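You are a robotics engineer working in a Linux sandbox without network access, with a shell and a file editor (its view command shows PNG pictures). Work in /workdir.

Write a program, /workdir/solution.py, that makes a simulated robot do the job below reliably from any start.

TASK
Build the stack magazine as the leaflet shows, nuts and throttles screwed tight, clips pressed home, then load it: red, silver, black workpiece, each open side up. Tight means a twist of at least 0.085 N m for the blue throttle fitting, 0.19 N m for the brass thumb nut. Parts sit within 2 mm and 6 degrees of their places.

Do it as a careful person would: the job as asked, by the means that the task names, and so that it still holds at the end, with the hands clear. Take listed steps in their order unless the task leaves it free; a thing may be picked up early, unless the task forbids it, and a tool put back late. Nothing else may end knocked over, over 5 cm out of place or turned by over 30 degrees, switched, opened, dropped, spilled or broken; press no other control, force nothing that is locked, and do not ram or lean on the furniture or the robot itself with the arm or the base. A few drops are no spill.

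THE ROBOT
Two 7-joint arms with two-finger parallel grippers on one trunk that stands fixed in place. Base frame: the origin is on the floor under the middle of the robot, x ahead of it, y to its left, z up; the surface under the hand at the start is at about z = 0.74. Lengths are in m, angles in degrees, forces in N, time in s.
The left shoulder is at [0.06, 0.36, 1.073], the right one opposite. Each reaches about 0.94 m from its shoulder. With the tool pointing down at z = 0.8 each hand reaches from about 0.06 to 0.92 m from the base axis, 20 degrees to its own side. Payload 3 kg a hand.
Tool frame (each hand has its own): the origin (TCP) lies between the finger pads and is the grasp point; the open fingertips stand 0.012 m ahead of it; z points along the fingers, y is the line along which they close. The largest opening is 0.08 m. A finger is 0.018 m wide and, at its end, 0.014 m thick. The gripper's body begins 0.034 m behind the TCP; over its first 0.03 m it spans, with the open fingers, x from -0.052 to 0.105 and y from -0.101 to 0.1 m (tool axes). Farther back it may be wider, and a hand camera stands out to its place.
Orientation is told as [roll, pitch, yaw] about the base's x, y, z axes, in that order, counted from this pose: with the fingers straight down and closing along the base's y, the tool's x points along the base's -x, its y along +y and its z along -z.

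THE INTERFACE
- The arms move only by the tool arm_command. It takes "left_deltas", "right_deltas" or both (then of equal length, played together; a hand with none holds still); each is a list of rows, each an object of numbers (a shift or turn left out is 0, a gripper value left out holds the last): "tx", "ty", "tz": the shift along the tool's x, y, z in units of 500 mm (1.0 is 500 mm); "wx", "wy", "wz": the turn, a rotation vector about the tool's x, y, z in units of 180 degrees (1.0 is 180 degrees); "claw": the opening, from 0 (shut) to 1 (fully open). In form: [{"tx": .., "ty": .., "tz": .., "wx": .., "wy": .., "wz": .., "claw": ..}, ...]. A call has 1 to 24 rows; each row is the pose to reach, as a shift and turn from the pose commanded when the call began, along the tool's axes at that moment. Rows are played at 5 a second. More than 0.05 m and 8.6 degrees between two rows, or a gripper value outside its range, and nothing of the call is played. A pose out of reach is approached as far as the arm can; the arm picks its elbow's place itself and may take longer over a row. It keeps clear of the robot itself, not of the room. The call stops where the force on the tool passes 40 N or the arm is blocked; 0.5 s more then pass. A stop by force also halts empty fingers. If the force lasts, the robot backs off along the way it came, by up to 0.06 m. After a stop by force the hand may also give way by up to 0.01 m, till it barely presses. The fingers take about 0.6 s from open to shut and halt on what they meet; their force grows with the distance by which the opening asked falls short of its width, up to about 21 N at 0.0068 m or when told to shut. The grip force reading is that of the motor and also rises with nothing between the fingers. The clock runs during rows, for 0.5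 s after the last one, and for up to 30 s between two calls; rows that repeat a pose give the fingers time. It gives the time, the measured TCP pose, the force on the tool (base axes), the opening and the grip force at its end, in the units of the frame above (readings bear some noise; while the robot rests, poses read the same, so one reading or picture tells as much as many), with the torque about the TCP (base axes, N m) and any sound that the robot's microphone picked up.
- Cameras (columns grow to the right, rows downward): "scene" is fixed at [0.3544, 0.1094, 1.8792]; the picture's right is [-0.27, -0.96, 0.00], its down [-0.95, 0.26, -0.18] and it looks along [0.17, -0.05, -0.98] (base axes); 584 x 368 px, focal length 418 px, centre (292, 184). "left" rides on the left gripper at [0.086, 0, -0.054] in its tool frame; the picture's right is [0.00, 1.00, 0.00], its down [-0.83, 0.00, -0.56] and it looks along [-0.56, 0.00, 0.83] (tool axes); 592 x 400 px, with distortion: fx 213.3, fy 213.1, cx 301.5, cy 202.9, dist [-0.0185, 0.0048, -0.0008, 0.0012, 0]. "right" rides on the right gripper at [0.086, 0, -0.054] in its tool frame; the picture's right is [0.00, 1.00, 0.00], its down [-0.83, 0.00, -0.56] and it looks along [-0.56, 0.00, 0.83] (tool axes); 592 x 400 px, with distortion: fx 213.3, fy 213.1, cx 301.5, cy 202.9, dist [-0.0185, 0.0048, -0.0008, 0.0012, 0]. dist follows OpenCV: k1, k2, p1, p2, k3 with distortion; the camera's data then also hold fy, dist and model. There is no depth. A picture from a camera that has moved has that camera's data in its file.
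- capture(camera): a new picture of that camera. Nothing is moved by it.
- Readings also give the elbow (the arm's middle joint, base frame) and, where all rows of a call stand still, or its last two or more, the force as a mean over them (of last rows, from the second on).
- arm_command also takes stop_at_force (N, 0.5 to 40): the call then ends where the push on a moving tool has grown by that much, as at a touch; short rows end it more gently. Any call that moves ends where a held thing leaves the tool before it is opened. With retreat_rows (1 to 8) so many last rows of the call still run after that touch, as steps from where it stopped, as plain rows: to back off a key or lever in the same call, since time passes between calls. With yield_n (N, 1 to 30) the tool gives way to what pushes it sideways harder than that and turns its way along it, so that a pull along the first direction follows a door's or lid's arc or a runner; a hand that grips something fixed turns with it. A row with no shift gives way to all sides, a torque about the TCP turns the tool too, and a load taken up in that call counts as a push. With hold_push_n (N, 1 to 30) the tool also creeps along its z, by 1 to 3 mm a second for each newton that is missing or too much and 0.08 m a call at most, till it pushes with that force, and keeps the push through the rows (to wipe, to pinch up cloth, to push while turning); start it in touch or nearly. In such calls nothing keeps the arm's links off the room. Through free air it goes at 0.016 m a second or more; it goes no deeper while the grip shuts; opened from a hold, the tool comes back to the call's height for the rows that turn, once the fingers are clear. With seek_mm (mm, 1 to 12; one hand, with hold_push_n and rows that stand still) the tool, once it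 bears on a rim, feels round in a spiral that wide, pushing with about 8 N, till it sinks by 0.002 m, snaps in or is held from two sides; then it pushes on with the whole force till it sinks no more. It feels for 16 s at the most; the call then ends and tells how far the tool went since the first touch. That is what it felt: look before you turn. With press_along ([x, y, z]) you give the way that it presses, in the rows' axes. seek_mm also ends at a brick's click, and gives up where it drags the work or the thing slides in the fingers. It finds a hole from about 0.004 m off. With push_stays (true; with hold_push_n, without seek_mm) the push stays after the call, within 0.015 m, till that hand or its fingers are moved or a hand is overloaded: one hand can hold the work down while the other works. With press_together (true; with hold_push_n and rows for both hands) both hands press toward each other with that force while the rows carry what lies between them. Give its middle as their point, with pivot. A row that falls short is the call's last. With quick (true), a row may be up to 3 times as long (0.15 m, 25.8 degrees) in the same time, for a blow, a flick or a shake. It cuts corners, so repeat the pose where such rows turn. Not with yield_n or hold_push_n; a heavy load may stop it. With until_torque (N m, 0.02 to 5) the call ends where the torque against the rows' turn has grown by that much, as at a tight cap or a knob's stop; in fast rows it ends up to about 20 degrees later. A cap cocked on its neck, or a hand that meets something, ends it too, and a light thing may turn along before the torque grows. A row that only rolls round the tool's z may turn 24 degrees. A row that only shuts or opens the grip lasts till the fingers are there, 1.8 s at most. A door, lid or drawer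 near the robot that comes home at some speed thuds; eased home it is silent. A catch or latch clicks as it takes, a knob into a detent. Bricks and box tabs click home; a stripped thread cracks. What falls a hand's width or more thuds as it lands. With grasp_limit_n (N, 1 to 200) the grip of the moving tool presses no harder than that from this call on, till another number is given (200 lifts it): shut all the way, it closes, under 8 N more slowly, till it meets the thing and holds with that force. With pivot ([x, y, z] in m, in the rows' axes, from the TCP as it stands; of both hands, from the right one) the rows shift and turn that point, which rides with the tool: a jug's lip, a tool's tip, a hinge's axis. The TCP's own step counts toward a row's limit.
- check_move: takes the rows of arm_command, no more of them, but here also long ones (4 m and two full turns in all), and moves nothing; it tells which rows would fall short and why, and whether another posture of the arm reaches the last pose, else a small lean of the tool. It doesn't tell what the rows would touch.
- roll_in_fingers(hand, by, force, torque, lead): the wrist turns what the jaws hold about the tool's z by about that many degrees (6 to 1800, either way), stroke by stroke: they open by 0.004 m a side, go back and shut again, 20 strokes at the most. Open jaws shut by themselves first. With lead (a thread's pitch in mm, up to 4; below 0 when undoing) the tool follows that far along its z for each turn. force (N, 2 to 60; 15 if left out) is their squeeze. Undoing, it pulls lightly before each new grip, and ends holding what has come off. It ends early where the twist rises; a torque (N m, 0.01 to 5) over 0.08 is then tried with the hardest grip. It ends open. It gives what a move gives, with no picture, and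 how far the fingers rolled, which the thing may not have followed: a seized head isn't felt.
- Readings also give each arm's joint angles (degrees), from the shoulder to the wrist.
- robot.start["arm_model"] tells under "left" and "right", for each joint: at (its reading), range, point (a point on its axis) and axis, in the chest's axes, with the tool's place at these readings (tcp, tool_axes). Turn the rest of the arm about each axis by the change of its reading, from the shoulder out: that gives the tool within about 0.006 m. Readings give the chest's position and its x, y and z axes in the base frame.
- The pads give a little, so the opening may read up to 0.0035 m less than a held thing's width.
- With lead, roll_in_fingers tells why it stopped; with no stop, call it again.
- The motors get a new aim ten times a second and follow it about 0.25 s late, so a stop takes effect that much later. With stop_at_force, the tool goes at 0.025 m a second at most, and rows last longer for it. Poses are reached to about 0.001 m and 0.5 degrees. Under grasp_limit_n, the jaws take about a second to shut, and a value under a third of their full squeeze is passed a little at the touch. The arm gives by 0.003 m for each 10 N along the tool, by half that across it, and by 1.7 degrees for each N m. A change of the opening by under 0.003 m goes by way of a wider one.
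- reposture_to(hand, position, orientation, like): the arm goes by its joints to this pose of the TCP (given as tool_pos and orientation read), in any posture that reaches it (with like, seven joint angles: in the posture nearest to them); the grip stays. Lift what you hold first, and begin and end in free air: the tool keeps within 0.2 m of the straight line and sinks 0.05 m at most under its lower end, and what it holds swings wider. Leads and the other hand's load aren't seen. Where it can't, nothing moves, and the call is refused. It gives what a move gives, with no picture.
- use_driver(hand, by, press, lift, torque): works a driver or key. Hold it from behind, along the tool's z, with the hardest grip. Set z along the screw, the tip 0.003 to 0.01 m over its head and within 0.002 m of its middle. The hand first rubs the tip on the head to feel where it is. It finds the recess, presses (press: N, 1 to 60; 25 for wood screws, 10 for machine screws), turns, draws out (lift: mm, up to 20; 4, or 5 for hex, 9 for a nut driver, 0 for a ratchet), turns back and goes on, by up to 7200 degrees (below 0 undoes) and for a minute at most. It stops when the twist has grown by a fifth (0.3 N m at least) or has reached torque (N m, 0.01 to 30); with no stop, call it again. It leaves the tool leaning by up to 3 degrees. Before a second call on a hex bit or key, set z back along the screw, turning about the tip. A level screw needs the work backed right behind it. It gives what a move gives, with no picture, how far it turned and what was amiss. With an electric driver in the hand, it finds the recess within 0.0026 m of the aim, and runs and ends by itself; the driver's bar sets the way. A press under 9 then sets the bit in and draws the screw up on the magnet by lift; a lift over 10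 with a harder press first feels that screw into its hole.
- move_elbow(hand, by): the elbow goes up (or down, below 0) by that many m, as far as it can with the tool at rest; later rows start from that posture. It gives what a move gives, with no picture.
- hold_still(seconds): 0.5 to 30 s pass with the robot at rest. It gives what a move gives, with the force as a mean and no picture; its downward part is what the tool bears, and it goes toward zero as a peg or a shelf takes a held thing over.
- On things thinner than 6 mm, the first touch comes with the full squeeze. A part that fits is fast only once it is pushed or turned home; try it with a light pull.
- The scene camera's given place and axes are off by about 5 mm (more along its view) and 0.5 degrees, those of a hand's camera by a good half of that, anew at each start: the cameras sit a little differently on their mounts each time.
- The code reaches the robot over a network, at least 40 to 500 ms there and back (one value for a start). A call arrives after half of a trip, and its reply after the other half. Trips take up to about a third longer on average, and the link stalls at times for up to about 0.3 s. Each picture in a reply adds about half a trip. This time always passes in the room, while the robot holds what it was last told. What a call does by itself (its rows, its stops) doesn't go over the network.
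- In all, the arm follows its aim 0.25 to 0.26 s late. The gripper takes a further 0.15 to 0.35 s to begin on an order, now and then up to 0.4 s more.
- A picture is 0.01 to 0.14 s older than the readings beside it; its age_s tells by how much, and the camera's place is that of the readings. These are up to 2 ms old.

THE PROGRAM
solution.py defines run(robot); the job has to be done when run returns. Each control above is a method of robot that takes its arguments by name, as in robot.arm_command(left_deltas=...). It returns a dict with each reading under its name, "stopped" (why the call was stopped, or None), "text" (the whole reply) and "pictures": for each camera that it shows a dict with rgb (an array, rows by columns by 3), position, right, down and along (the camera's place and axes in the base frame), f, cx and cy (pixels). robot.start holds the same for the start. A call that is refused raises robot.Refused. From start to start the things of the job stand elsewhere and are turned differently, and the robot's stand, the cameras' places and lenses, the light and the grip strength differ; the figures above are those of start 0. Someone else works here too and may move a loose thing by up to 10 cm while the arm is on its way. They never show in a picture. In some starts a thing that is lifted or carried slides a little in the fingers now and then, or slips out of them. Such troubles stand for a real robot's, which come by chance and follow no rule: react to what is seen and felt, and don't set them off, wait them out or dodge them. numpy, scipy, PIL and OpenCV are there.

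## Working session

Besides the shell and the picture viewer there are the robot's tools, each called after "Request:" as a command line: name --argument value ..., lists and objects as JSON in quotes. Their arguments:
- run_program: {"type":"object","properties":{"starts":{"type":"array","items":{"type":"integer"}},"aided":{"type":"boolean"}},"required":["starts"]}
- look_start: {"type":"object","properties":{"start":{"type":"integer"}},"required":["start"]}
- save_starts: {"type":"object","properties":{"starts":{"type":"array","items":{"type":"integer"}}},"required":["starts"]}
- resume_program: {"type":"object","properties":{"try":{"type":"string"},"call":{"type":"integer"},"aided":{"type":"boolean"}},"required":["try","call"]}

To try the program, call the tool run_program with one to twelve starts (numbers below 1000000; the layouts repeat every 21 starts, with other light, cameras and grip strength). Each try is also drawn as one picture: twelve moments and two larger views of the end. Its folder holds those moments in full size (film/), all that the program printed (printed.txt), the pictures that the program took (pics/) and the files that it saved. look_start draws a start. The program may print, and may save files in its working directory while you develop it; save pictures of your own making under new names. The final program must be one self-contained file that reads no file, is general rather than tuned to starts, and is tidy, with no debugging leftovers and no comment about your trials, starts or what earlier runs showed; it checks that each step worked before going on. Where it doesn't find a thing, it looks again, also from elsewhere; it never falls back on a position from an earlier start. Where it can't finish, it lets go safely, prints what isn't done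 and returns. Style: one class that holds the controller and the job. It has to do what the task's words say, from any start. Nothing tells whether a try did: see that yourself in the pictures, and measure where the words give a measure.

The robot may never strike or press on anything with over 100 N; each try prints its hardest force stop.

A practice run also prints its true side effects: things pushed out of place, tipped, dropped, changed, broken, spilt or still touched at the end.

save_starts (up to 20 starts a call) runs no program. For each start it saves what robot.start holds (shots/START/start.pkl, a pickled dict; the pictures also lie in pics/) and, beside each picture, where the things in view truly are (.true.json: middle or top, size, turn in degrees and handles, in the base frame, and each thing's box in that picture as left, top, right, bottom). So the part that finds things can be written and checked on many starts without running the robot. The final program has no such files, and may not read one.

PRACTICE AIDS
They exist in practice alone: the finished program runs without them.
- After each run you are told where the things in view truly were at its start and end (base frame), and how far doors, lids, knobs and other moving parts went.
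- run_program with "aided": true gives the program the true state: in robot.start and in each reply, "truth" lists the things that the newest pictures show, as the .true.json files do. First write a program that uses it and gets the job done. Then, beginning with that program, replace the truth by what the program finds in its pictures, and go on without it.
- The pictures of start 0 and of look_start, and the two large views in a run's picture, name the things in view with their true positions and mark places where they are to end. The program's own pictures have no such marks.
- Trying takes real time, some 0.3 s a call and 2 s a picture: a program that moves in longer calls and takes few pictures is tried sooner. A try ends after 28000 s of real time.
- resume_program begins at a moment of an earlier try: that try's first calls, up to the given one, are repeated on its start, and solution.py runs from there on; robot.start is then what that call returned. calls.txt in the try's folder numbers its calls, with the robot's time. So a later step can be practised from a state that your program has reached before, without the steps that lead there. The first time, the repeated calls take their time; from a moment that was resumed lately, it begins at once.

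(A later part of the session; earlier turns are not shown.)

```bash
cd /workdir/dev; cat src/a_geom.py
```

```text
"""Builds the stack magazine of the leaflet and loads it, guided by the two hand cameras and by touch."""
import re
from contextlib import suppress
from functools import cache
from itertools import product
from types import SimpleNamespace as Record

import cv2
import numpy as np
from numpy.linalg import inv, norm
from scipy.optimize import linprog
from scipy.spatial.transform import Rotation

MM = 1e-3
AXES = np.eye(3)
UP = AXES[2]
HANDS = ("left", "right")
TABLE = 0.74
DOWN = np.diag([-1.0, 1.0, -1.0, 1.0])


# ---------------------------------------------------------------- poses (4 x 4, in m and degrees)

def pose(point=(0, 0, 0), rotation=AXES):
    result = np.eye(4)
    result[:3, :3], result[:3, 3] = rotation, point
    return result


def shift(x=0.0, y=0.0, z=0.0):
    return pose((x, y, z))


def turn(axis, degrees):
    return pose(rotation=Rotation.from_euler(axis, degrees, degrees=True).as_matrix())


def twist(step):
    return pose(step[:3], Rotation.from_rotvec(step[3:]).as_matrix())


def untwist(frame):
    return np.r_[frame[:3, 3], Rotation.from_matrix(frame[:3, :3]).as_rotvec()]


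def apply(frame, points):
    return points @ frame[:3, :3].T + frame[:3, 3]


def heading(frame):
    return np.degrees(np.arctan2(frame[1, 0] - frame[0, 1], frame[0, 0] + frame[1, 1]))


def angle(frame):
    return np.degrees(norm(untwist(frame)[3:]))


def distance(first, second):
    """How far apart two frames lie, seen from above."""
    return norm((first - second)[:2, 3])


def wrap(degrees, period=360):
    return (degrees + period / 2) % period - period / 2


MOUNT = pose((0.086, 0, -0.0537), Rotation.from_matrix([[0, -0.827, -0.562], [1, 0, 0], [0, -0.562, 0.827]]).as_matrix())


# ---------------------------------------------------------------- shapes (given in mm)

def solid(form, low, high, colour, axis=2, sharp=1.0):
    low, high = np.array(low) * MM, np.array(high) * MM
    return Record(form=form, low=np.minimum(low, high), high=np.maximum(low, high), colour=colour, axis=axis,
                  sharp=sharp)


def box(x0, x1, y0, y1, z0, z1, colour=None, sharp=1.0):
    return solid("box", (x0, y0, z0), (x1, y1, z1), colour, sharp=sharp)


def rod(x, y, radius, z0, z1, colour, sharp=1.0):
    return solid("rod", (x - radius, y - radius, z0), (x + radius, y + radius, z1), colour, sharp=sharp)


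def bar(x0, x1, z, radius, colour, sharp=1.0):
    return solid("rod", (x0, -radius, z - radius), (x1, radius, z + radius), colour, 0, sharp)


def ring(x, y, z, radius, colour=None, sharp=1.0):
    """The rim of a hole or of a spot on a level face."""
    return solid("ring", (x - radius, y - radius, z), (x + radius, y + radius, z), colour, sharp=sharp)


def moved(shape, frame):
    """The shape shifted by a frame that is turned by whole half turns at most."""
    corners = [apply(frame, np.array([s.low, s.high])) for s in shape]
    return [Record(**{**vars(s), "low": ends.min(0), "high": ends.max(0)}) for s, ends in zip(shape, corners)]


def outline(shape, eye, step):
    """Points on the edges that face the eye, with their tangents and their worth for a fit."""
    found = []

    def line(a, b, worth):
        length = norm(b - a)
        count, inset = int(length / step + 1.37), min(0.0012 / length, 0.3)
        along = inset + (np.arange(count) + 0.5) / count * (1 - 2 * inset)
        found.append((a + along[:, None] * (b - a), np.tile((b - a) / length, (count, 1)), np.full(count, worth)))

    for s in shape:
        middle, half = (s.low + s.high) / 2, (s.high - s.low) / 2
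        if s.form == "box":
            for k, a, b in product(range(3), (-1, 1), (-1, 1)):
                i, j = (k + 1) % 3, (k + 2) % 3
                edge = middle + AXES[i] * half * a + AXES[j] * half * b
                sight = (eye - edge) / norm(eye - edge)
                facing = sight[i] * a, sight[j] * b
                if max(facing) > 0.06:
                    line(edge - AXES[k] * half, edge + AXES[k] * half, s.sharp * (0.4 if min(facing) > 0 else 1))
            continue
        k, i, j = s.axis, (s.axis + 1) % 3, (s.axis + 2) % 3
        phase = np.linspace(0, 2 * np.pi, max(int(2 * np.pi * half[i] / step), 12), endpoint=False)
        spokes = np.outer(np.cos(phase), AXES[i]) + np.outer(np.sin(phase), AXES[j])
        for end in (1,) if s.form == "ring" else (-1, 1):
            rim = middle + AXES[k] * half * end + half[i] * spokes
            cap, side = (eye - rim)[:, k] * end > 0, np.sum((eye - rim) * spokes, 1) > 0
            worth = cap if s.form == "ring" else np.where(cap & side, 0.4, cap | side)
            found.append((rim, np.cross(AXES[k], spokes), worth * s.sharp))
        across = (eye - middle) * (1 - AXES[k])
        if s.form == "rod" and norm(across) > 1.3 * half[i]:
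            near, across = half[i] / norm(across), across / norm(across)
            for side in (-1, 1):
                edge = middle + half[i] * (near * across + side * np.sqrt(1 - near ** 2) * np.cross(AXES[k], across))
                line(edge - AXES[k] * half, edge + AXES[k] * half, s.sharp)
    points, tangents, worth = (np.concatenate(column) for column in zip(*found))
    return points[worth > 0], tangents[worth > 0], worth[worth > 0]


def trace(shape, origin, rays):
    """How many lengths of each ray lie before the shape (inf if it misses), and which solid it meets."""
    rays = np.where(np.abs(rays) < 1e-12, 1e-12, rays)
    depth, which = np.full(len(rays), np.inf), np.full(len(rays), -1)
    for index, s in enumerate(shape):
        if s.form == "ring" and not s.colour:
            continue
        skin = np.array([1e-4, 1e-4, -1e-4 if s.form == "ring" else 1e-4])
        a, b = (s.low + skin - origin) / rays, (s.high - skin - origin) / rays
        enter, leave = np.minimum(a, b).max(1), np.maximum(a, b).min(1)
        if s.form != "box":
            plane = [(s.axis + 1) % 3, (s.axis + 2) % 3]
            offset, slope = (origin - (s.low + s.high) / 2)[..., plane], rays[:, plane]
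            radius = (s.high - s.low)[plane[0]] / 2 - 1e-4
            square, mixed = np.sum(slope * slope, 1), np.sum(slope * offset, 1)
            spread = mixed ** 2 - square * (np.sum(offset * offset, -1) - radius ** 2)
            root = np.sqrt(np.maximum(spread, 0))
            enter = np.maximum(enter, (-mixed - root) / square)
            leave = np.where(spread > 0, np.minimum(leave, (-mixed + root) / square), -1)
        hit = (leave > enter) & (leave > 0) & (enter <= depth)
        depth[hit], which[hit] = enter[hit], index
    return depth, which


def hidden(shape, eye, points):
    rays = points - eye
    return trace(shape, eye, rays)[0] < 1 - 0.0006 / norm(rays, axis=1)


def gripper(gap):
    """The fingers at this opening and the body behind them, in the tool frame."""
    shape = [box(-36, 33, -101, 101, -90, -35.5)]
    for side in (-1, 1):
        for inner, outer, half, z0, z1 in ((-2.5, 15.5, 10.5, -12, 13), (2, 22, 11.5, -25, -12), (4, 28, 12.5, -40, -25)):
            shape.append(box(-half, half, side * (gap * 500 + inner), side * (gap * 500 + outer), z0, z1))
    return shape


def plate_shape():
    shape = [box(-180, 180, -48, 48, 3.5, 13.2, "grey"), box(-168.3, -165.8, -8.7, 8.7, 13.2, 26.5, "black")]
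    for u in (-154, -66):
        shape.append(box(u - 8.7, u + 8.7, -11.8, 11.8, 13.2, 20.2, "black"))
        shape += [box(u - 8.7, u + 8.7, side * 11.8, side * 14.7, 13.2, 30, "black") for side in (-1, 1)]
    for side in (-1, 1):
        shape += [rod(80 + side * 38, side * 29.5, 2.7, 13.2, 60.5, "grey", 0.5),
                  rod(80 - side * 38, side * 29.5, 2.7, 13.2, 22, "grey", 0.5),
                  rod(165, side * 18, 2.1, 13.2, 20.7, "grey", 0.5)]
    return shape


SHAPES = {
    "plate": plate_shape(),
    "holder": [box(-190, 60, -24, 24, 0, 13.8, "teal"), bar(-47, 47, 25, 9, "grey")],
    "rail": [box(-74.5, 74.5, -8, 8, 0, 27, "gold"), ring(-38, 0, 27, 3.4), ring(38, 0, 27, 3.4)],
    "stop": [box(-9, 9, -27.8, 27.8, 0, 24, "red"), rod(0, -7, 1.8, 24, 30.5, "grey"), rod(0, 7, 1.8, 24, 30.5, "grey")],
    "pusher": [box(-25.7, 48, -20.5, 20.5, 0, 21.5, "grey"), box(-48, -25.7, -20.5, 20.5, 0, 13.2, "grey"),
               ring(-38, 0, 13.2, 3.4, "black")],
    "cylinder": [box(-55, -33, -11, 11, 0, 22, "grey"), box(33, 55, -11, 11, 0, 22, "grey"), bar(-33, 33, 11, 9, "grey"),
                 bar(55, 74, 11, 2.8, "grey", 0.5), box(74, 90, -7, 7, 8, 14.4, "grey"), ring(82, 0, 14.4, 3.5),
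                 ring(-44, 0, 22, 4.9), ring(44, 0, 22, 4.9)],
    "throttle": [rod(0, 0, 4.5, 0, 6, "grey", 0.5), rod(0, 0, 8, 6, 20, "grey", 0.5), rod(0, 0, 7.5, 20, 32.2, "black"),
                 rod(0, 0, 6.4, 32.2, 35, "blue"), ring(0, 0, 35, 2.2)],
    "pin": [rod(0, 0, 6.8, 17.5, 31, "orange"), rod(0, 0, 2.6, 0, 17.5, "grey", 0.5)],
    "sensor": [box(-7.7, 7.7, -12.6, 12.6, 0, 24.3, "green"), bar(-11, -7.7, 14.5, 6, "black", 0.5),
               *(box(x, x + 2.7, -half, half, 24, 24.5, "grey", 0) for x, half in ((-3.7, 1.5), (-1, 2.8), (1.7, 4.1)))],
    "reed": [box(-5.6, 5.6, -11.6, 11.6, 13.3, 22.4, "black"), box(-5.6, 5.6, 9, 11.9, 0, 13.3, "black", 0.5),
             box(-5.6, 5.6, -11.9, -9, 0, 13.3, "black", 0.5), ring(0, 0, 22.9, 1.9, "brass")],
    "bridge": [box(-51, 51, -39, 39, 0, 7.7, "navy"), rod(0, 0, 29, 7.7, 20, "navy"), ring(0, 0, 20, 25.5, "any"),
               ring(38, 29.5, 7.7, 3.6), ring(-38, -29.5, 7.7, 3.6)],
    "nut": [rod(0, 0, 12.1, 9, 21, "brass"), rod(0, 0, 7.6, 0, 9, "brass"), ring(0, 0, 21, 3.2)],
    "tube": [rod(0, 0, 24.8, 0, 70, "clear"), ring(0, 0, 70, 21.6)],
    **{f"{name} workpiece": [rod(0, 0, 19.8, 0, 25, colour), ring(0, 0, 25, 16.9)]
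       for name, colour in (("red", "red"), ("silver", "grey"), ("black", "black"))},
}


# ---------------------------------------------------------------- pictures

def project(view, points):
    """Pixels of points given in the camera's frame."""
    depth = np.maximum(points[..., 2], 1e-4)
    x, y = np.clip(points[..., 0] / depth, -3, 3), np.clip(points[..., 1] / depth, -3, 3)
    k1, k2, p1, p2, k3 = view.dist
    r2 = x * x + y * y
    gain = 1 + r2 * (k1 + r2 * (k2 + r2 * k3))
    return np.stack([view.fx * (x * gain + 2 * p1 * x * y + p2 * (r2 + 2 * x * x)) + view.cx,
                     view.fy * (y * gain + p1 * (r2 + 2 * y * y) + 2 * p2 * x * y) + view.cy], -1)


def sample(image, pixels, smooth=cv2.INTER_LINEAR):
    pixels = pixels.astype(np.float32)
    return cv2.remap(image, pixels[..., 0], pixels[..., 1], smooth, borderMode=cv2.BORDER_REPLICATE)


def find_edges(view, pixels, normals, reach):
    """The offset along each normal of the best colour edge near it, and that edge's contrast."""
    steps = np.arange(-reach - 1.5, reach + 1.51, 0.5)
    lines = pixels[:, None] + steps[None, :, None] * normals[:, None]
    along = (normals[:, ::-1] * [1, -1])[:, None]
    profile = sum(sample(view.image, lines + k * along, cv2.INTER_CUBIC) for k in (-1, 0, 1)) / 3
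    slope, steps = (profile[:, 3:] - profile[:, :-3]) / 1.5, (steps[4:-1] + steps[1:-4]) / 2
    light = slope.mean(2)
    contrast = np.sqrt(light ** 2 + 3 * ((slope - light[..., None]) ** 2).sum(2))
    contrast /= profile.mean((1, 2))[:, None] + 0.5 * view.level
    before, here, after = contrast[:, :-2], contrast[:, 1:-1], contrast[:, 2:]
    offsets = steps + 0.25 * (before - after) / np.minimum(before - 2 * here + after, -1e-9)
    merit = np.where((here >= before) & (here > after), here * np.exp(-0.5 * (steps / (0.6 * reach)) ** 2), 0)
    best = np.arange(len(merit)), merit.argmax(1)
    return np.where(merit[best] > 0, offsets[best], 0), np.where(merit[best] > 0, here[best], 0)
```

```bash
cd /workdir/dev; cat src/b_see.py
```

```text
# Log ratios red/green and blue/green and log brightness, all against the table: centre and spread.
PALETTE = [
    ("table", (0.0, 0.0, -0.2), (0.03, 0.03, 0.4)), ("grey", (0.12, 0.11, 0.0), (0.04, 0.04, 0.5)),
    ("black", (0.07, 0.15, -1.8), (0.1, 0.1, 0.4)), ("clear", (-0.01, 0.16, -0.15), (0.035, 0.04, 0.2)),
    ("teal", (-0.18, 0.19, -0.55), (0.05, 0.04, 0.35)), ("gold", (0.25, -0.43, -0.2), (0.07, 0.1, 0.5)),
    ("brass", (0.36, -0.9, -0.4), (0.09, 0.2, 0.6)), ("orange", (0.72, -0.55, -0.3), (0.12, 0.15, 0.5)),
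    ("red", (0.9, 0.04, -0.5), (0.2, 0.08, 0.5)), ("red", (1.8, 0.12, -1.0), (0.45, 0.12, 0.7)),
    ("green", (-0.32, -0.17, -0.55), (0.08, 0.06, 0.4)), ("navy", (-0.16, 0.7, -1.1), (0.12, 0.17, 0.45)),
    ("blue", (-0.8, 0.7, -0.55), (0.25, 0.14, 0.4)),
]
COLOURS = list(dict.fromkeys(name for name, _, _ in PALETTE)) + ["any"]
UNSEEN = COLOURS.index("any")


def camera(view):
    return view.tool @ view.mount


def sight_lines(view, pixels):
    """Rays through the pixels, in the camera's frame."""
    lens = np.array([[view.fx, 0, view.cx], [0, view.fy, view.cy], [0, 0, 1]])
    flat = cv2.undistortPoints(pixels.reshape(-1, 1, 2).astype(float), lens, np.array(view.dist, float))[:, 0]
    return np.c_[flat, np.ones(len(flat))]


def grid(xs, ys):
    return np.stack(np.meshgrid(xs, ys), -1)


def at_height(points, height):
    return np.concatenate([points, np.full(points.shape[:-1] + (1,), height)], -1)


def tones(view):
    light = np.log(view.image + 4)
    return np.dstack([light[..., 0] - light[..., 1], light[..., 2] - light[..., 1], light.mean(2)])


def table_tone(views):
    """How the green table looks to the camera that took these views."""
    spots, seen = at_height(grid(np.arange(0.4, 0.85, 0.006), np.arange(-0.45, 0.35, 0.006)), TABLE), []
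    for view in views:
        pixels = project(view, apply(inv(camera(view)), spots))
        seen.append(sample(tones(view), pixels)[np.all((pixels > 0) & (pixels < [590, 260]), -1)])
    seen = np.concatenate(seen)
    greyness = seen[:, 0] + seen[:, 1]
    tone = np.median(seen[greyness < np.median(greyness)], 0)
    for _ in range(3):
        tone = seen[norm(seen[:, :2] - tone[:2], axis=1) < 0.04].mean(0)
    return tone


def label_colours(view, table):
    """Gives the view a picture of indices into COLOURS; the robot's own fingers count as unseen."""
    tone = (tones(view) - table).astype(np.float32)
    coarse = tone[::4, ::4]
    bare = (norm(coarse[..., :2], axis=-1) < 0.05).astype(np.float32)
    light = cv2.GaussianBlur(coarse[..., 2] * bare, (0, 0), 10) / (cv2.GaussianBlur(bare, (0, 0), 10) + 0.003)
    tone[..., 2] -= cv2.resize(light, tone.shape[1::-1])
    misfit = [np.log1p((((tone - np.float32(centre)) / np.float32(spread)) ** 2).sum(2) / 8) * 5.5 + np.log(spread).sum()
              for _, centre, spread in PALETTE]
    view.labels = np.uint8([COLOURS.index(name) for name, _, _ in PALETTE])[np.argmin(misfit, 0)]
    rows, columns = view.labels.shape
    rays = sight_lines(view, grid(np.arange(1.5, columns, 4), np.arange(1.5, rows, 4))) @ view.mount[:3, :3].T
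    own = np.isfinite(trace(gripper(view.gap), view.mount[:3, 3], rays)[0]).reshape(coarse.shape[:2])
    view.labels[cv2.resize(np.uint8(own), (columns, rows), interpolation=cv2.INTER_NEAREST) > 0] = UNSEEN
    view.labels[[0, -1]] = view.labels[:, [0, 1, -1]] = UNSEEN


def labels_at(view, points):
    local = apply(inv(camera(view)), points)
    return np.where(local[..., 2] > 0.02, sample(view.labels, project(view, local), cv2.INTER_NEAREST), UNSEEN)


def nearest_views(views, frame):
    """The four views that show this place best."""
    spot = frame[None, None, :3, 3] + 0.01 * UP
    showing = [view for view in views if labels_at(view, spot)[0, 0] != UNSEEN]
    return sorted(showing, key=lambda view: norm((inv(camera(view)) @ frame)[:3, 3] * [1.5, 1.5, 1]))[:4]


def colour_map(views, points):
    """For each point the share of the views that show each colour there; near and steep views count most."""
    votes = np.zeros(points.shape[:2] + (len(COLOURS),), np.float32)
    rows, columns = np.indices(points.shape[:2])
    for view in views:
        offset = camera(view)[:3, 3] - points
        votes[rows, columns, labels_at(view, points)] += offset[..., 2] ** 2 / np.sum(offset ** 2, -1) ** 2.5
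    votes[..., UNSEEN] = 0.3
    return votes / votes.sum(2, keepdims=True)


def bounds(shape, frame=np.eye(4)):
    corners = apply(frame, np.array([c for s in shape for c in product(*zip(s.low, s.high))]))
    return corners.min(0), corners.max(0)


def top_view(shape, frame, spots):
    """The colours (-1 beside the shape) and heights that one sees from straight above at these spots."""
    back = inv(frame)
    origins = apply(back, at_height(spots.reshape(-1, 2), 2.0))
    depth, which = trace(shape, origins, np.tile(-back[:3, 2], (len(origins), 1)))
    colours = np.array([COLOURS.index(s.colour or "any") for s in shape] + [-1])
    return colours[which].reshape(spots.shape[:2]), 2.0 - depth.reshape(spots.shape[:2])


def around(frame, reach):
    """The square area of the table round a frame."""
    x, y = frame[:2, 3]
    return x - reach, x + reach, y - reach, y + reach


def match_shape(shape, rest, views, area, period, count, cell, possible):
    """The best few places of a shape that stands as in `rest`, as (score, pose), among the possible spots of the area."""
    radius = norm(np.abs(bounds(shape, rest)).max(0)[:2])
    ticks = np.arange(-int(radius / cell) - 6, int(radius / cell) + 7) * cell
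    colours, heights = top_view(shape, rest, grid(ticks, ticks))
    spots = grid(np.arange(area[0], area[1], cell), np.arange(area[2], area[3], cell))
    shares = colour_map(views, at_height(spots, TABLE + np.median(heights[colours >= 0])))
    apart = cv2.distanceTransform(np.uint8(colours < 0), cv2.DIST_L2, 3) * cell
    border = (apart > 0.003) & (apart < 0.009)
    present = [c for c in np.unique(colours) if 0 <= c < UNSEEN]
    weights = np.sqrt([np.sum(colours == c) for c in present])
    kernels = {c: w / weights.sum() * ((colours == c) / np.sum(colours == c) - 0.6 * border / border.sum())
               for c, w in zip(present, weights)}
    kernels[COLOURS.index("table")] = 0.25 * (border / border.sum() - (colours >= 0) / np.sum(colours >= 0))
    best, yaws = np.full(spots.shape[:2], -1.0), np.zeros(spots.shape[:2])
    for yaw in np.linspace(0, period, max(1, int(np.radians(period) * radius / 0.008)), endpoint=False):
        spin = cv2.getRotationMatrix2D((len(ticks) // 2,) * 2, -yaw, 1)
        score = sum(cv2.filter2D(shares[..., c], -1, cv2.warpAffine(np.float32(kernel), spin, kernel.shape),
                                 borderType=cv2.BORDER_CONSTANT) for c, kernel in kernels.items())
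        yaws[score > best] = yaw
        best = np.maximum(best, score)
    best[~possible(spots)], found = -1, []
    while len(found) < count and best.max() > -1:
        peak = np.unravel_index(best.argmax(), best.shape)
        found.append((best[peak], shift(*spots[peak], TABLE) @ turn("z", yaws[peak]) @ rest))
        best[top_view(shape, found[-1][1], spots)[0] >= 0] = -1
        best[norm(spots - spots[peak], axis=2) < 0.016] = -1
    return found


# ---------------------------------------------------------------- fitting shapes to pictures

def covered(view, points, others):
    """Which of these points (base frame) the hand or other parts hide in the view."""
    eye = camera(view)[:3, 3]
    result = hidden(gripper(view.gap), view.mount[:3, 3], apply(inv(view.tool), points))
    for other in others:
        back = inv(other.frame)
        result |= hidden(other.shape, apply(back, eye), apply(back, points))
    return result


def edge_errors(view, part, reach, others, pivot):
    """How far the picture's edges lie from the part's, and how that changes as it moves in the pivot's frame."""
    seen = inv(camera(view)) @ part.frame
    eye = inv(seen)[:3, 3]
    if norm(eye) > 0.5:
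        return None
    points, tangents, worth = outline(part.shape, eye, max(0.0015, 0.016 * norm(eye)))
    local = apply(seen, points)
    pixels = project(view, local)
    keep = (local[:, 2] > 0.03) & np.all((pixels > 8) & (pixels < np.array(view.image.shape[1::-1]) - 8), 1)
    keep &= ~hidden(part.shape, eye, points) & ~covered(view, apply(part.frame, points), others)
    if np.sum(keep) < 5:
        return None
    points, tangents, worth, local, pixels = points[keep], tangents[keep], worth[keep], local[keep], pixels[keep]
    normals = (project(view, local + 1e-4 * tangents @ seen[:3, :3].T) - pixels)[:, ::-1] * [1, -1]
    normals /= norm(normals, axis=1)[:, None] + 1e-12
    slope = np.stack([np.sum((project(view, local + 1e-5 * a) - pixels) * normals, 1) / 1e-5 for a in AXES], 1)
    offsets, contrast = find_edges(view, pixels, normals, reach)
    weights = worth * np.minimum(contrast / (0.03 if part.name == "tube" else 0.07), 1) ** 2 / (1 + (offsets / (0.25 * reach)) ** 2)
    own, levers = slope @ (inv(camera(view)) @ pivot)[:3, :3], apply(inv(pivot) @ part.frame, points)
    return Record(offsets=offsets, weights=weights, worth=worth.sum(), by_part=np.c_[own, np.cross(levers, own)],
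                  by_mount=-np.c_[slope, np.cross(local, slope)])


def stiffness(slack):
    """The pull back to a first guess that is good to so many mm (x, y, z) and degrees (about x, y, z)."""
    return 2.0 / (np.maximum(slack, 1e-3) * np.repeat([MM, np.radians(1)], 3)) ** 2


def fit(part, views, slack, reaches, others=(), pivot=None):
    """Moves the part's frame onto the edges in the views and returns the share of its outline that was found."""
    pivot = shift(*part.frame[:3, 3]) if pivot is None else pivot
    guess, prior, change = inv(pivot) @ part.frame, stiffness(slack), np.zeros(6)
    found, wanted = 0.0, 0.0
    for reach in reaches:
        matrix, vector, found, wanted = np.diag(prior), -prior * change, 0.0, 0.0
        for errors in filter(None, (edge_errors(view, part, reach, others, pivot) for view in views)):
            matrix += errors.by_part.T @ (errors.by_part * errors.weights[:, None])
            vector += errors.by_part.T @ (errors.offsets * errors.weights)
            found, wanted = found + errors.weights.sum(), wanted + errors.worth
        change += np.linalg.solve(matrix, vector)
        part.frame = pivot @ twist(change) @ guess
    return found / (wanted + 1)


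def calibrate(mounts, parts, views, reaches):
    """Fits both cameras' mounts, together with the places of parts that stand on the table."""
    prior = np.r_[np.tile(stiffness([5, 5, 5, 2, 2, 2]), 2), np.tile(stiffness([5, 5, 0, 0, 0, 8]), len(parts))]
    for reach in reaches:
        matrix, vector = np.diag(prior), np.zeros(len(prior))
        for (index, part), view in product(enumerate(parts), views):
            errors = edge_errors(view, part, reach, (), part.frame)
            if errors:
                own = np.r_[np.arange(6) + 6 * HANDS.index(view.hand), np.arange(6) + 12 + 6 * index]
                change = np.c_[errors.by_mount, errors.by_part]
                matrix[np.ix_(own, own)] += change.T @ (change * errors.weights[:, None])
                vector[own] += change.T @ (errors.offsets * errors.weights)
        steps = np.linalg.solve(matrix, vector).reshape(-1, 6)
        for hand, step in zip(HANDS, steps):
            mounts[hand][:] = mounts[hand] @ twist(step)
        for part, step in zip(parts, steps[2:]):
            part.frame = part.frame @ twist(step)


def agreement(part, views, others=()):
    """The share of the part that has its own colours in the views (small patches count more), None if out of sight."""
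    colours = np.array([COLOURS.index(s.colour or "any") for s in part.shape] + [UNSEEN])
    expected, shown = [], []
    for view in views:
        corners = apply(inv(camera(view)) @ part.frame, np.array(list(product(*zip(*bounds(part.shape))))))
        pixels, size = project(view, corners), np.array(view.labels.shape[::-1])
        low, high = np.clip(pixels.min(0), 0, size - 1).astype(int), np.clip(pixels.max(0), 0, size - 1).astype(int)
        if corners[:, 2].max() < 0.03 or np.any(high <= low):
            continue
        step = int(np.sqrt(np.prod(high - low) / 4000)) + 1
        pixels = grid(np.arange(low[0], high[0], step), np.arange(low[1], high[1], step)).reshape(-1, 2)
        eye = inv(part.frame) @ camera(view)
        rays = sight_lines(view, pixels) @ eye[:3, :3].T
        depth, which = trace(part.shape, eye[:3, 3], rays)
        labels = view.labels[pixels[:, 1], pixels[:, 0]]
        keep = (colours[which] != UNSEEN) & (labels != UNSEEN)
        keep[keep] = ~covered(view, apply(part.frame, eye[:3, 3] + depth[keep, None] * rays[keep]), others)
        expected += list(colours[which[keep]])
        shown += list(labels[keep])
    if len(expected) < 25:
        return None
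    counts = np.bincount(expected)
    weights = 1 / np.sqrt(counts[expected])
    return np.average(np.equal(expected, shown), weights=weights)


def rate(part, guess, views, slack, others, pivot=None):
    """The part fitted to the views from a first guess, with how well they bear out its edges and its colours."""
    trial = Record(name=part.name, shape=part.shape, frame=guess)
    others = [other for other in others if distance(other.frame, guess) < 0.35]
    trial.support = fit(trial, views, slack, (7, 5, 3, 2.5, 2.5), others, pivot)
    trial.colour = agreement(trial, views, others) or 0.0
    trial.merit = trial.support + trial.colour
    return trial


def vanished(part, view, others):
    """Whether the part's place is close and wholly in the picture, and shows nothing of its colours."""
    corners = apply(inv(camera(view)) @ part.frame, np.array(list(product(*zip(*bounds(part.shape))))))
    pixels = project(view, corners)
    if norm(corners.mean(0)) > 0.3 or np.any(pixels < 0) or np.any(pixels > view.labels.shape[::-1]):
        return False
    share = agreement(part, [view], others)
    return share is not None and share < 0.1


def open_end_found(workpiece, view):
    """The workpiece's frame, turned over if the end that faces the camera is not as the frame has it."""
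    flip = shift(z=bounds(workpiece.shape)[1][2]) @ turn("x", 180)
    facing = max((workpiece.frame, workpiece.frame @ flip), key=lambda frame: (inv(frame) @ camera(view))[2, 3])
    rim = Record(name=workpiece.name, shape=workpiece.shape[1:], frame=facing)
    return facing if fit(rim, [view], (0.3, 0.3, 0, 0, 0, 0), (2.5, 2.5)) > 0.25 else facing @ flip


def arrow_skew(sensor, view):
    """Above zero if the white arrow on the sensor's top tapers toward the sensor's +x, below zero if toward its -x."""
    ticks = np.linspace(-0.0065, 0.0065, 40)
    face = apply(inv(camera(view)) @ sensor.frame, at_height(grid(ticks, ticks), 0.0243))
    red = sample(view.image, project(view, face))[..., 0]
    widths = np.sum(red > (np.median(red) + red.max()) / 2, 0) + 1e-9
    return np.average((ticks - np.average(ticks, weights=widths)) ** 3, weights=widths) / MM ** 3
```

```bash
cd /workdir/dev; cat src/c_plan.py
```

```text
# ---------------------------------------------------------------- room to move

CELL = 0.002
CORNER = np.array([0.0, -1.0])
SPOTS = grid(np.arange(700) * CELL + CORNER[0], np.arange(1000) * CELL + CORNER[1])
MARGINS = (0.002, 0.006, 0.014)
CARD_SLOPE, CARD_HEIGHT = np.tan(np.radians(60)), 0.26


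def disc(radius):
    return cv2.getStructuringElement(cv2.MORPH_ELLIPSE, (2 * int(round(radius)) + 1,) * 2)


def cells(points):
    index = np.rint((points[..., :2] - CORNER) / CELL).astype(int)
    return np.clip(index[..., 1], 0, SPOTS.shape[0] - 1), np.clip(index[..., 0], 0, SPOTS.shape[1] - 1)


def with_parts(heights, parts):
    """A copy of a map of heights over the table with these parts added."""
    heights = heights.copy()
    for part in parts:
        low, high = (cells(corner) for corner in bounds(part.shape, part.frame))
        patch = slice(low[0], high[0] + 1), slice(low[1], high[1] + 1)
        heights[patch] = np.maximum(heights[patch], top_view(part.shape, part.frame, SPOTS[patch])[1] - TABLE)
    return heights


def map_furniture(views, parts, plate):
    """Heights of all that is on the table but is no part, and where the table is bare or holds only parts."""
    spots, green = SPOTS[::2, ::2], COLOURS.index("table")
    bare = cv2.morphologyEx(np.uint8(colour_map(views, at_height(spots, TABLE))[..., green] > 0.2), cv2.MORPH_OPEN, disc(1))
    _, index, stats, _ = cv2.connectedComponentsWithStats(bare)
    main = np.uint8(index == 1 + stats[1:, cv2.CC_STAT_AREA].argmax())
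    top = cv2.fillConvexPoly(np.zeros_like(main), cv2.convexHull(cv2.findNonZero(main)), 1)
    near_parts = cv2.dilate(np.uint8(with_parts(np.zeros(SPOTS.shape[:2]), parts)[::2, ::2] > 0), disc(7))
    taken = (cv2.erode(top, disc(3)) > 0) & (bare == 0) & (near_parts == 0)
    heights, rising = np.zeros(taken.shape, np.float32), taken.copy()
    for level in np.arange(0.012, CARD_HEIGHT, 0.012):
        heights[rising] = level
        if rising.any():
            column = at_height(spots[rising], TABLE + level)
            column = np.resize(column, (len(column) // 1000 + 1, 1000, 3))
            rising[rising] = colour_map(views, column)[..., green].ravel()[:np.sum(rising)] < 0.1
    _, index, stats, middles = cv2.connectedComponentsWithStats(np.uint8(taken))
    large = [i for i in range(1, len(stats)) if stats[i, cv2.CC_STAT_AREA] * (2 * CELL) ** 2 > 0.03]
    if large:
        card = index == min(large, key=lambda i: abs(middles[i, 1] * 2 * CELL + CORNER[1] - plate.frame[1, 3]))
        foot = np.array([spots[row, card[row].argmax()] for row in np.flatnonzero(card.any(1))])
        foot = foot[foot[:, 0] <= np.percentile(foot[:, 0], 60)]
        slant, start = np.polyfit(foot[:, 1], foot[:, 0], 1)
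        behind = spots[..., 0] - slant * spots[..., 1] - start + 0.007
        card = cv2.fillConvexPoly(np.zeros_like(main), cv2.convexHull(cv2.findNonZero(np.uint8(card))), 1) > 0
        heights[card] = np.clip(behind * CARD_SLOPE, 0.004, CARD_HEIGHT)[card]
    free = cv2.erode(top, disc(3)) & np.uint8(heights == 0)
    return [cv2.resize(m, SPOTS.shape[1::-1], interpolation=cv2.INTER_NEAREST) for m in (heights, free)]


def padded(heights):
    """The heights in the base frame, grown all round by each of the margins."""
    heights = np.float32(heights)
    return [TABLE + np.maximum(cv2.dilate(np.where(heights > 0, heights + np.float32(m), 0), disc(m / CELL)), 0.001)
            for m in MARGINS]


def skin(shape, step):
    """Points on the faces of the boxes round a shape's solids."""
    points = []
    for s in shape:
        ticks = [np.linspace(a, b, int((b - a) / step) + 2) for a, b in zip(s.low, s.high)]
        block = np.stack(np.meshgrid(*ticks), -1).reshape(-1, 3)
        points.append(block[np.any((block == s.low) | (block == s.high), 1)])
    return np.concatenate(points)


BODY = np.r_[skin([box(-18, 18, -101, 101, -34, -34), box(-52, -28, -17, 17, -44, -44), box(70, 89, -13, 13, -43, -43)], 0.009),
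             skin([box(-24, 24, -102, 102, -100, -50), box(-52, 106, -17, 17, -100, -62), box(-50, 50, -85, 85, -150, -100),
                   box(-55, 55, -55, 55, -270, -150)], 0.024)]


def finger_points(gap):
    return skin([box(-half, half, side * (gap * 500 + inner), side * (gap * 500 + outer), z0, z1) for side in (-1, 1)
                 for inner, outer, half, z0, z1 in ((0, 14, 9, -12, 12), (2, 21, 10, -34, -12))], 0.007)


@cache
def hand_points(gap):
    return np.r_[finger_points(gap), BODY]


def headroom(points, heights):
    """How high the lowest of these points is over a map of heights."""
    return (points[..., 2] - heights[cells(points)]).min(-1)


def laid_on(shape, frame, heights):
    """The frame, lowered and tilted until the shape rests on these heights over the table."""
    points = apply(frame, skin(shape, 0.004))
    middle = points.mean(0)
    levers = np.c_[np.ones(len(points)), (points - middle)[:, :2]]
    lack = TABLE + heights[cells(points)] - points[:, 2]
    rise, along_x, along_y = linprog([1, 0, 0], -levers, -lack, bounds=[(None, None), (-0.5, 0.5), (-0.5, 0.5)]).x
    if lack.max() - rise < 0.002:
        return raised(frame, lack.max())
    return twist(np.r_[middle + UP * rise, along_y, -along_x, 0]) @ shift(*-middle) @ frame


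def side_of(hand):
    return 1 if hand == "left" else -1


def other_hand(hand):
    return HANDS[hand == "left"]


def nearer_hand(point):
    return HANDS[int(point[1] < 0)]


def shoulder(hand):
    return np.array([0.06, 0.36 * side_of(hand), 1.073])


def stretch(hand, tool):
    """The distance from the shoulder to the wrist; the arm is straight at 0.719 m."""
    offset = tool[:3, 3] - 0.207 * tool[:3, 2] - shoulder(hand)
    along = offset @ tool[:3, 2]
    return np.hypot(along, norm(offset - along * tool[:3, 2]) - 0.088)


def lean_of(tool):
    """The rotation vector that takes straight down to where the fingers point."""
    axis = np.cross(-UP, tool[:3, 2])
    return axis / (norm(axis) + 1e-12) * np.arctan2(norm(axis), -tool[2, 2])


def middle_yaw(hand, point):
    """The yaw at which the last joint is in the middle of its range when the tool is at this point."""
    offset = point - shoulder(hand)
    return np.degrees(np.arctan2(offset[1], offset[0])) - 45 * side_of(hand)


def wrist_turn(hand, tool):
    """How far the last joint is from the middle of its range, which is 164 degrees either way."""
    return wrap(heading(inv(twist(np.r_[0, 0, 0, lean_of(tool)])) @ tool @ DOWN) - middle_yaw(hand, tool[:3, 3]))


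def tool_at(point, lean, yaw):
    return twist(np.r_[point, lean]) @ turn("z", yaw) @ DOWN


def raised(frame, height):
    return shift(z=height) @ frame


def pose_cost(hand, tool, points, maps):
    """What speaks against this pose of the hand: inf if it is out of reach or would touch something."""
    reach = stretch(hand, tool)
    if not 0.3 < reach < 0.714 or tool[1, 3] * side_of(hand) < -0.25:
        return np.inf
    wrist, placed = abs(wrist_turn(hand, tool)), apply(tool, points)
    spots = cells(placed)
    tight = [np.any(placed[:, 2] < heights[spots]) for heights in maps]
    if tight[0] or wrist > 154:
        return np.inf
    return (3 * tight[1] + tight[2] + (max(reach - 0.66, 0) / 0.03) ** 2 + (max(reach - 0.704, 0) / 0.004) ** 2
            + (max(wrist - 90, 0) / 45) ** 3 + wrist / 400 + (np.degrees(norm(lean_of(tool))) / 15) ** 1.5)


def detours(ends):
    """The corners of several ways between two states of the hand: straight, bowed to a side, or drawn back."""
    along = (ends[1] - ends[0])[:2]
    across = np.array([-along[1], along[0]]) / (norm(along) + 1e-9)
    for bow, back in [(bow, 0) for bow in (0, 0.05, -0.05, 0.1, -0.1)] + [(0, back) for back in (0.06, 0.12, 0.2)]:
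        corners = ends[0] + np.outer((0, 0, 1, 1) if back else (0, 0.3, 0.7, 1), ends[1] - ends[0])
        lowest, highest = np.minimum(ends[:, :2].min(0), (0.6, -0.25)), np.maximum(ends[:, :2].max(0), (0.7, 0.25))
        highest[0] = max(highest[0] - back, lowest[0])
        corners[1:3, :2] = np.clip(corners[1:3, :2] + bow * across, lowest, highest)
        yield corners


def route(hand, start, goal, points, heights, stride):
    """Poses from start to goal, on the shortest and lowest way that lets these points (tool frame) pass over the heights."""
    ends = np.array([np.r_[end[:3, 3], lean_of(end), middle_yaw(hand, end[:3, 3]) + wrist_turn(hand, end)]
                     for end in (start, goal)])
    scale, ways = np.array([1, 1, 0, 0.2, 0.2, 0.2, 0.002]), []
    for corners in detours(ends):
        trail = np.concatenate([np.linspace(a, b, 2 + int(norm((b - a) * scale) / 0.01)) for a, b in zip(corners, corners[1:])])
        tools = [tool_at(s[:3], s[3:6], s[6]) for s in trail]
        floor = np.array([tool[2, 3] + 0.004 - headroom(apply(tool, points), heights) for tool in tools])
        floor[[0, -1]] = np.maximum(floor[[0, -1]], ends[:, 2])
        along = np.r_[0, np.cumsum(norm(np.diff(trail, axis=0) * scale, axis=1))]
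        trail[:, 2] = np.max(floor - 0.03 / stride * np.maximum(np.abs(along - along[:, None]) - 0.015, 0), 1)
        trail = np.array([ends[0], *trail, ends[1]])
        effort = norm(np.diff(trail[:, :3], axis=0) * [1, 1, 2], axis=1) @ (trail[1:, 2] - TABLE)
        ways.append((effort + 5 * max(max(stretch(hand, tool) for tool in tools) - 0.71, 0), trail))
    trail = min(ways, key=lambda way: way[0])[1]
    pace = np.array([stride, stride, 0.8 * stride, 0.1, 0.1, 0.1, 7.0])
    clock = np.r_[0, np.cumsum(norm(np.diff(trail, axis=0) / pace, axis=1) + 1e-6)]
    ticks = np.unique(np.r_[0.5, clock[1], np.arange(1.5, clock[-1] - 1.2), clock[-2], clock[-1] - np.array([1.2, 0.5, 0.15])].round(2))
    states = np.stack([np.interp(ticks[ticks > 0], clock, column) for column in trail.T], 1)
    return [tool_at(s[:3], s[3:6], s[6]) for s in states] + [goal]


# ---------------------------------------------------------------- the parts and the leaflet

def kind(period, count, grips, entry=0.0, clips=False, thread=0.0, torque=0.0, turn_at=0.0, relay=8):
    """Symmetry in degrees (0: round), how many there are, the grips, and how the part goes into its place.

    A grip is (x, height of the fingertips, yaw of the jaws, width, cost) in the part's frame, in mm and degrees.
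    The part goes `entry` mm deep into its place, the last `thread` mm of that by being screwed, with the TCP
    `turn_at` mm over its seat.
    `relay` is the cost of setting it down on the way, which is high for parts that topple easily.
    """
    return Record(period=period, count=count, grips=grips, entry=entry * MM, clips=clips, thread=thread * MM,
                  torque=torque, turn_at=turn_at * MM, relay=relay)


def new_part(name, frame, carrier=None):
    return Record(name=name, shape=SHAPES[name], frame=frame, carrier=carrier, lost=False, confirmed=False, misses=[])


def both_ways(x, tip, yaw, width, cost):
    return [(x, tip, yaw, width, cost), (x, tip, yaw + 180, width, cost)]


LOOSE_GRIP = 10
KINDS = {
    "plate": kind(360, 1, []),
    "holder": kind(360, 1, []),
    "bridge": kind(180, 1, [(0, 9.5, yaw, 58, 0) for yaw in range(0, 180, 15)], 20),
    "rail": kind(180, 2, [(x, tip, 0, 16, x ** 2 / 300 + cost) for x in (0, 25, -25, 45, -45, 66, -66)
                          for tip, cost in ((11, 0), (18, LOOSE_GRIP))], 47),
    "cylinder": kind(360, 1, both_ways(3, 3, 0, 18, 0) + [spec for x, tip in product((-44, 44), (6, 15.5))
                                                           for spec in both_ways(x, tip, 0, 22, LOOSE_GRIP + tip / 2)], 10, clips=True),
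    "pusher": kind(360, 1, both_ways(-17, 7, 0, 41, 0) + both_ways(11.2, 14.5, 90, 73.7, 7)
                   + both_ways(30, 7, 0, 41, LOOSE_GRIP) + both_ways(0, 15.5, 0, 41, 2 * LOOSE_GRIP), 27),
    "tube": kind(0, 1, [(0, 45, 0, 49.6, 0)], 11.5),
    "red workpiece": kind(0, 1, [(0, 14, 0, 39.6, 0)], 11),
    "stop": kind(180, 1, [(0, 8, 90, 18, 1), (0, 8, 0, 55.5, 0)], 7.5),
    "silver workpiece": kind(0, 1, [(0, 14, 0, 39.6, 0)], 11),
    "black workpiece": kind(0, 1, [(0, 14, 0, 39.6, 0)], 11),
    "nut": kind(0, 2, [(0, 14.5, 0, 24.2, 0)], 11.5, thread=5.9, torque=0.22, turn_at=26.7),
    "throttle": kind(0, 2, [(0, 16, 0, 16, 0)], 6.3, thread=2.3, torque=0.115, turn_at=23.5, relay=30),
    "sensor": kind(360, 1, both_ways(0, 8, 0, 25.2, 0) + both_ways(-1.6, 8, 90, 18.7, LOOSE_GRIP), 6.5, clips=True),
    "pin": kind(0, 1, [(0, 19.5, 0, 13.6, 0)], 17.2, relay=40),
    "reed": kind(180, 2, [(0, 9, 0, 23.2, 0)], 12.3, clips=True),
}
REVERSIBLE = ("rail", "tube")
LEAD = 0.8
PITCHES = (0, 10, -10, 20, -20, 30, -30, 40, 50)
QUARTER_TURNS = ((0, -34), (0, -26), (0, -15), (180, 56), (180, 65))
SLANTS = [(roll, skew) for roll in (0, 10, -10, 19, -19, 27, -27) for skew in (0, 15, -15, 30, -30)]


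def upright(frame):
    return frame[2, 2] > 0.71


def slack_of(frame):
    return STANDING if frame[2, 2] > 0.9999 else PROPPED


def turned_about(shape, frame):
    """The frame after half a turn about the upright through the shape's middle."""
    middle = shift(*apply(frame, np.mean(bounds(shape), 0)))
    return middle @ turn("z", 180) @ inv(middle) @ frame


@cache
def spins(name):
    """The turns about its own axis that leave a part as it is."""
    return [turn("z", yaw) for yaw in range(0, 360, KINDS[name].period or 15)]


@cache
def rests(name):
    """The ways in which a part can stand or lie at the origin, upright first."""
    turns = [turn("y", 90), turn("x", 90), turn("y", -90), turn("x", -90)][:{0: 1, 180: 2, 360: 4}[KINDS[name].period]]
    turns += [turn("x", 180)] * (name not in REVERSIBLE)
    return [np.eye(4)] + [resting(SHAPES[name], rotation) for rotation in turns if KINDS[name].grips]


def rest_of(name, frame):
    """Which of its rests is the nearest to how a part lies at this frame."""
    return int(np.argmax([max(rest[2, :3] @ (frame @ spin)[2, :3] for spin in spins(name)) for rest in rests(name)]))


def resting(shape, rotation):
    low, high = bounds(shape, rotation)
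    return shift(*-(low + high)[:2] / 2, -low[2]) @ rotation


def size(name, rest):
    """A part's length, width and height in mm."""
    low, high = bounds(SHAPES[name], rest)
    return (high - low) / MM


def grip(rest, spec, pitch, roll=0, skew=0):
    """A way to hold a part that rests so. Jaws that come rolled or skewed turn it square to themselves as they shut."""
    x, tip, yaw, width, cost = spec
    gap = width / np.cos(np.radians(skew)) + 45 * np.tan(np.radians(abs(skew))) + abs(roll) / 4 + 11
    gap = round(min(gap, 80)) * MM
    slanted = turn("z", skew) @ shift(y=-roll / 8 * MM) @ turn("x", roll) @ turn("y", pitch) @ DOWN
    lowest = apply(slanted, hand_points(gap)[:-len(BODY)])[:, 2].min()
    centre = shift(x * MM, 0, (2 if roll else tip) * MM - lowest) @ turn("z", yaw)
    tips = apply(centre @ slanted, np.array([[0, -width / 2, 12], [0, width / 2, 12]]) * MM)[:, 2].max() / MM
    cost += (LOOSE_GRIP + abs(roll) / 3 + abs(skew) / 4) * bool(roll or skew)
    return Record(approach=inv(rest) @ centre @ slanted, pose=inv(rest) @ centre @ turn("y", pitch) @ DOWN,
                  width=width * MM, gap=gap, cost=cost, tips=tips)


def toppled_specs(name, rest):
    """Where the jaws can take a part that lies in this rest: across it either way, and off its middle if it is long."""
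    length, width, height = size(name, rest)
    tip = max(min(height / 2 - 5, 40), height - 25, 1.5)
    places = {spec[0] + rest[0, 3] / MM for spec in KINDS[name].grips} if length > 90 else {0}
    specs = [spec for x in places for spec in both_ways(x, tip, 0, width, LOOSE_GRIP + x ** 2 / 300)]
    return [spec for spec in specs + both_ways(0, tip, 90, length, LOOSE_GRIP + 3) if spec[3] < 72]


@cache
def grips(name, index, slanted=False):
    """The square or the slanted grips on a part that is in its rest of this index."""
    rest = rests(name)[index]
    specs = toppled_specs(name, rest) if index else KINDS[name].grips
    if slanted:
        specs = {(spec[0], spec[2]): spec for spec in reversed(specs) if spec[3] < 42}.values()
    found = [grip(rest, spec, pitch, *slant) for spec, pitch, slant in product(specs, PITCHES, SLANTS[1:] if slanted else SLANTS[:1])]
    return [way for way in found if not slanted or way.tips < size(name, rest)[2] - 3.5]


@cache
def quarter_turn(name, index):
    """How a toppled part is let go after a quarter turn toward upright, and the grips that can give it that turn."""
    for axis in (2, 0, 1):
        rising = rests(name)[index][:3, axis]
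        rest = resting(SHAPES[name], turn("z", 180 - np.degrees(np.arctan2(rising[1], rising[0]))) @ rests(name)[index])
        length, width, height = size(name, rest)
        if abs(rising[2]) < 0.5 and width < 70:
            break
    on_end = not KINDS[name].period and abs(rest[2, 2]) > 0.5
    x = 0 if length > 90 else -4 if on_end else max(1.5, length / 4 - 6) - length / 2
    turning = [grip(rest, (x, max(height / 2 - 10, 1.5), yaw, width, 0), pitch) for yaw, pitch in QUARTER_TURNS]
    turning = [way for way in turning if spares_body(SHAPES[name], way)]
    turned = resting(SHAPES[name], pose(rotation=np.rint((turn("y", 90) @ rest)[:3, :3])))
    lowest = max((apply(turned @ way.pose, hand_points(way.gap))[:, 2].min() for way in turning[:1]), default=1)
    return raised(turned, max(0.0025 - lowest, 0)), turning


def spares_body(shape, way):
    """Whether a part that is held in this way keeps clear of the hand's body."""
    low, high = bounds(shape)
    points = apply(way.pose, BODY)
    return not np.any(np.all((points > low - 0.002) & (points < high + 0.002), 1))


def holds(name, frame, ways, maps, taking=True):
    """Those of the ways (hand, grip) that work on a part at this frame, each at its best turn, the cheapest first."""
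    found, turns = [], spins(name)
    for hand, grip in ways:
        tools = [frame @ spin @ (grip.approach if taking else grip.pose) for spin in turns]
        costs = [pose_cost(hand, tool, hand_points(grip.gap), maps) for tool in tools]
        best = np.argmin(costs)
        if costs[best] < np.inf:
            found.append(Record(cost=costs[best] + grip.cost, hand=hand, grip=grip, spin=turns[best]))
    return sorted(found, key=lambda hold: hold.cost)


def swings_free(part, hold, maps):
    """Whether the part meets nothing as slanted jaws turn it square."""
    swing, points = untwist(hold.grip.approach @ inv(hold.grip.pose)), skin(part.shape, 0.008)
    swept = np.concatenate([apply(part.frame @ hold.spin @ twist(swing * share), points) for share in (0.5, 1)])
    return maps[0][cells(swept)].max() < part.frame[2, 3] + 0.003


def best_of_each_hand(found):
    return [hold for hand in HANDS for hold in [h for h in found if h.hand == hand][:3]]


def cheapest(plans):
    return min(filter(None, plans), key=lambda plan: plan.cost, default=None)


def direct_plan(part, picks, places):
    """The cheapest way to take a part up in a grip that will also do at its place."""
    return cheapest(Record(cost=pick.cost + place.cost, part=part, hold=pick, spot=None)
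                    for pick, place in product(picks, places) if pick.hand == place.hand and pick.grip is place.grip)


def step(name, x, y, z, base=None, fall=0.0):
    """A step of the leaflet: which part goes where on the plate (mm), on which other part, and how far it falls."""
    return Record(name=name, seat=shift(x * MM, y * MM, z * MM), base=base, fall=fall * MM)


def assembly(steps):
    return SHAPES["plate"] + [s for done in steps for s in moved(SHAPES[done.name], done.seat)]


LEAFLET = [
    step("rail", 80, -29.5, 14), step("rail", 80, 29.5, 14),
    step("stop", 165, 0, 14), step("pusher", 10, 0, 14),
    step("cylinder", -110, 0, 20.4),
    step("throttle", -154, 0, 36.1, "cylinder"), step("throttle", -66, 0, 36.1, "cylinder"),
    step("pin", -28, 0, 17.6, "cylinder"),
    step("sensor", 165, 0, 38.3, "stop"), step("reed", -130, 0, 28.1, "cylinder"), step("reed", -90, 0, 28.1, "cylinder"),
    step("bridge", 80, 0, 41),
    step("nut", 42, -29.5, 49), step("nut", 118, 29.5, 49),
    step("tube", 80, 0, 49.8, "bridge"),
    step("red workpiece", 80, 0, 14, "tube", 95), step("silver workpiece", 80, 0, 39, "tube", 70),
    step("black workpiece", 80, 0, 64, "tube", 45),
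]
STUD = (0.042, -0.0295, 0)
WORK_AREA = (0.24, 1.02, -0.6, 0.64)
STANDING = (8, 8, 0, 0, 0, 12)
PROPPED = (8, 8, 6, 12, 12, 12)
SLIDES = [np.eye(4), shift(z=0.004), shift(z=0.009), shift(0.005), shift(-0.005), turn("y", 8), turn("y", -8)]
NUDGES = [np.eye(4), shift(0.007), shift(-0.007), shift(y=0.007), shift(y=-0.007), turn("z", 3), turn("z", -3)]
LEVELS = (0, 0.014, 0.028, 0.044)
LIKELY, SURE = 1.1, 1.6
CRAMPED, AWKWARD = 8, 45
ATTEMPTS = 6
```

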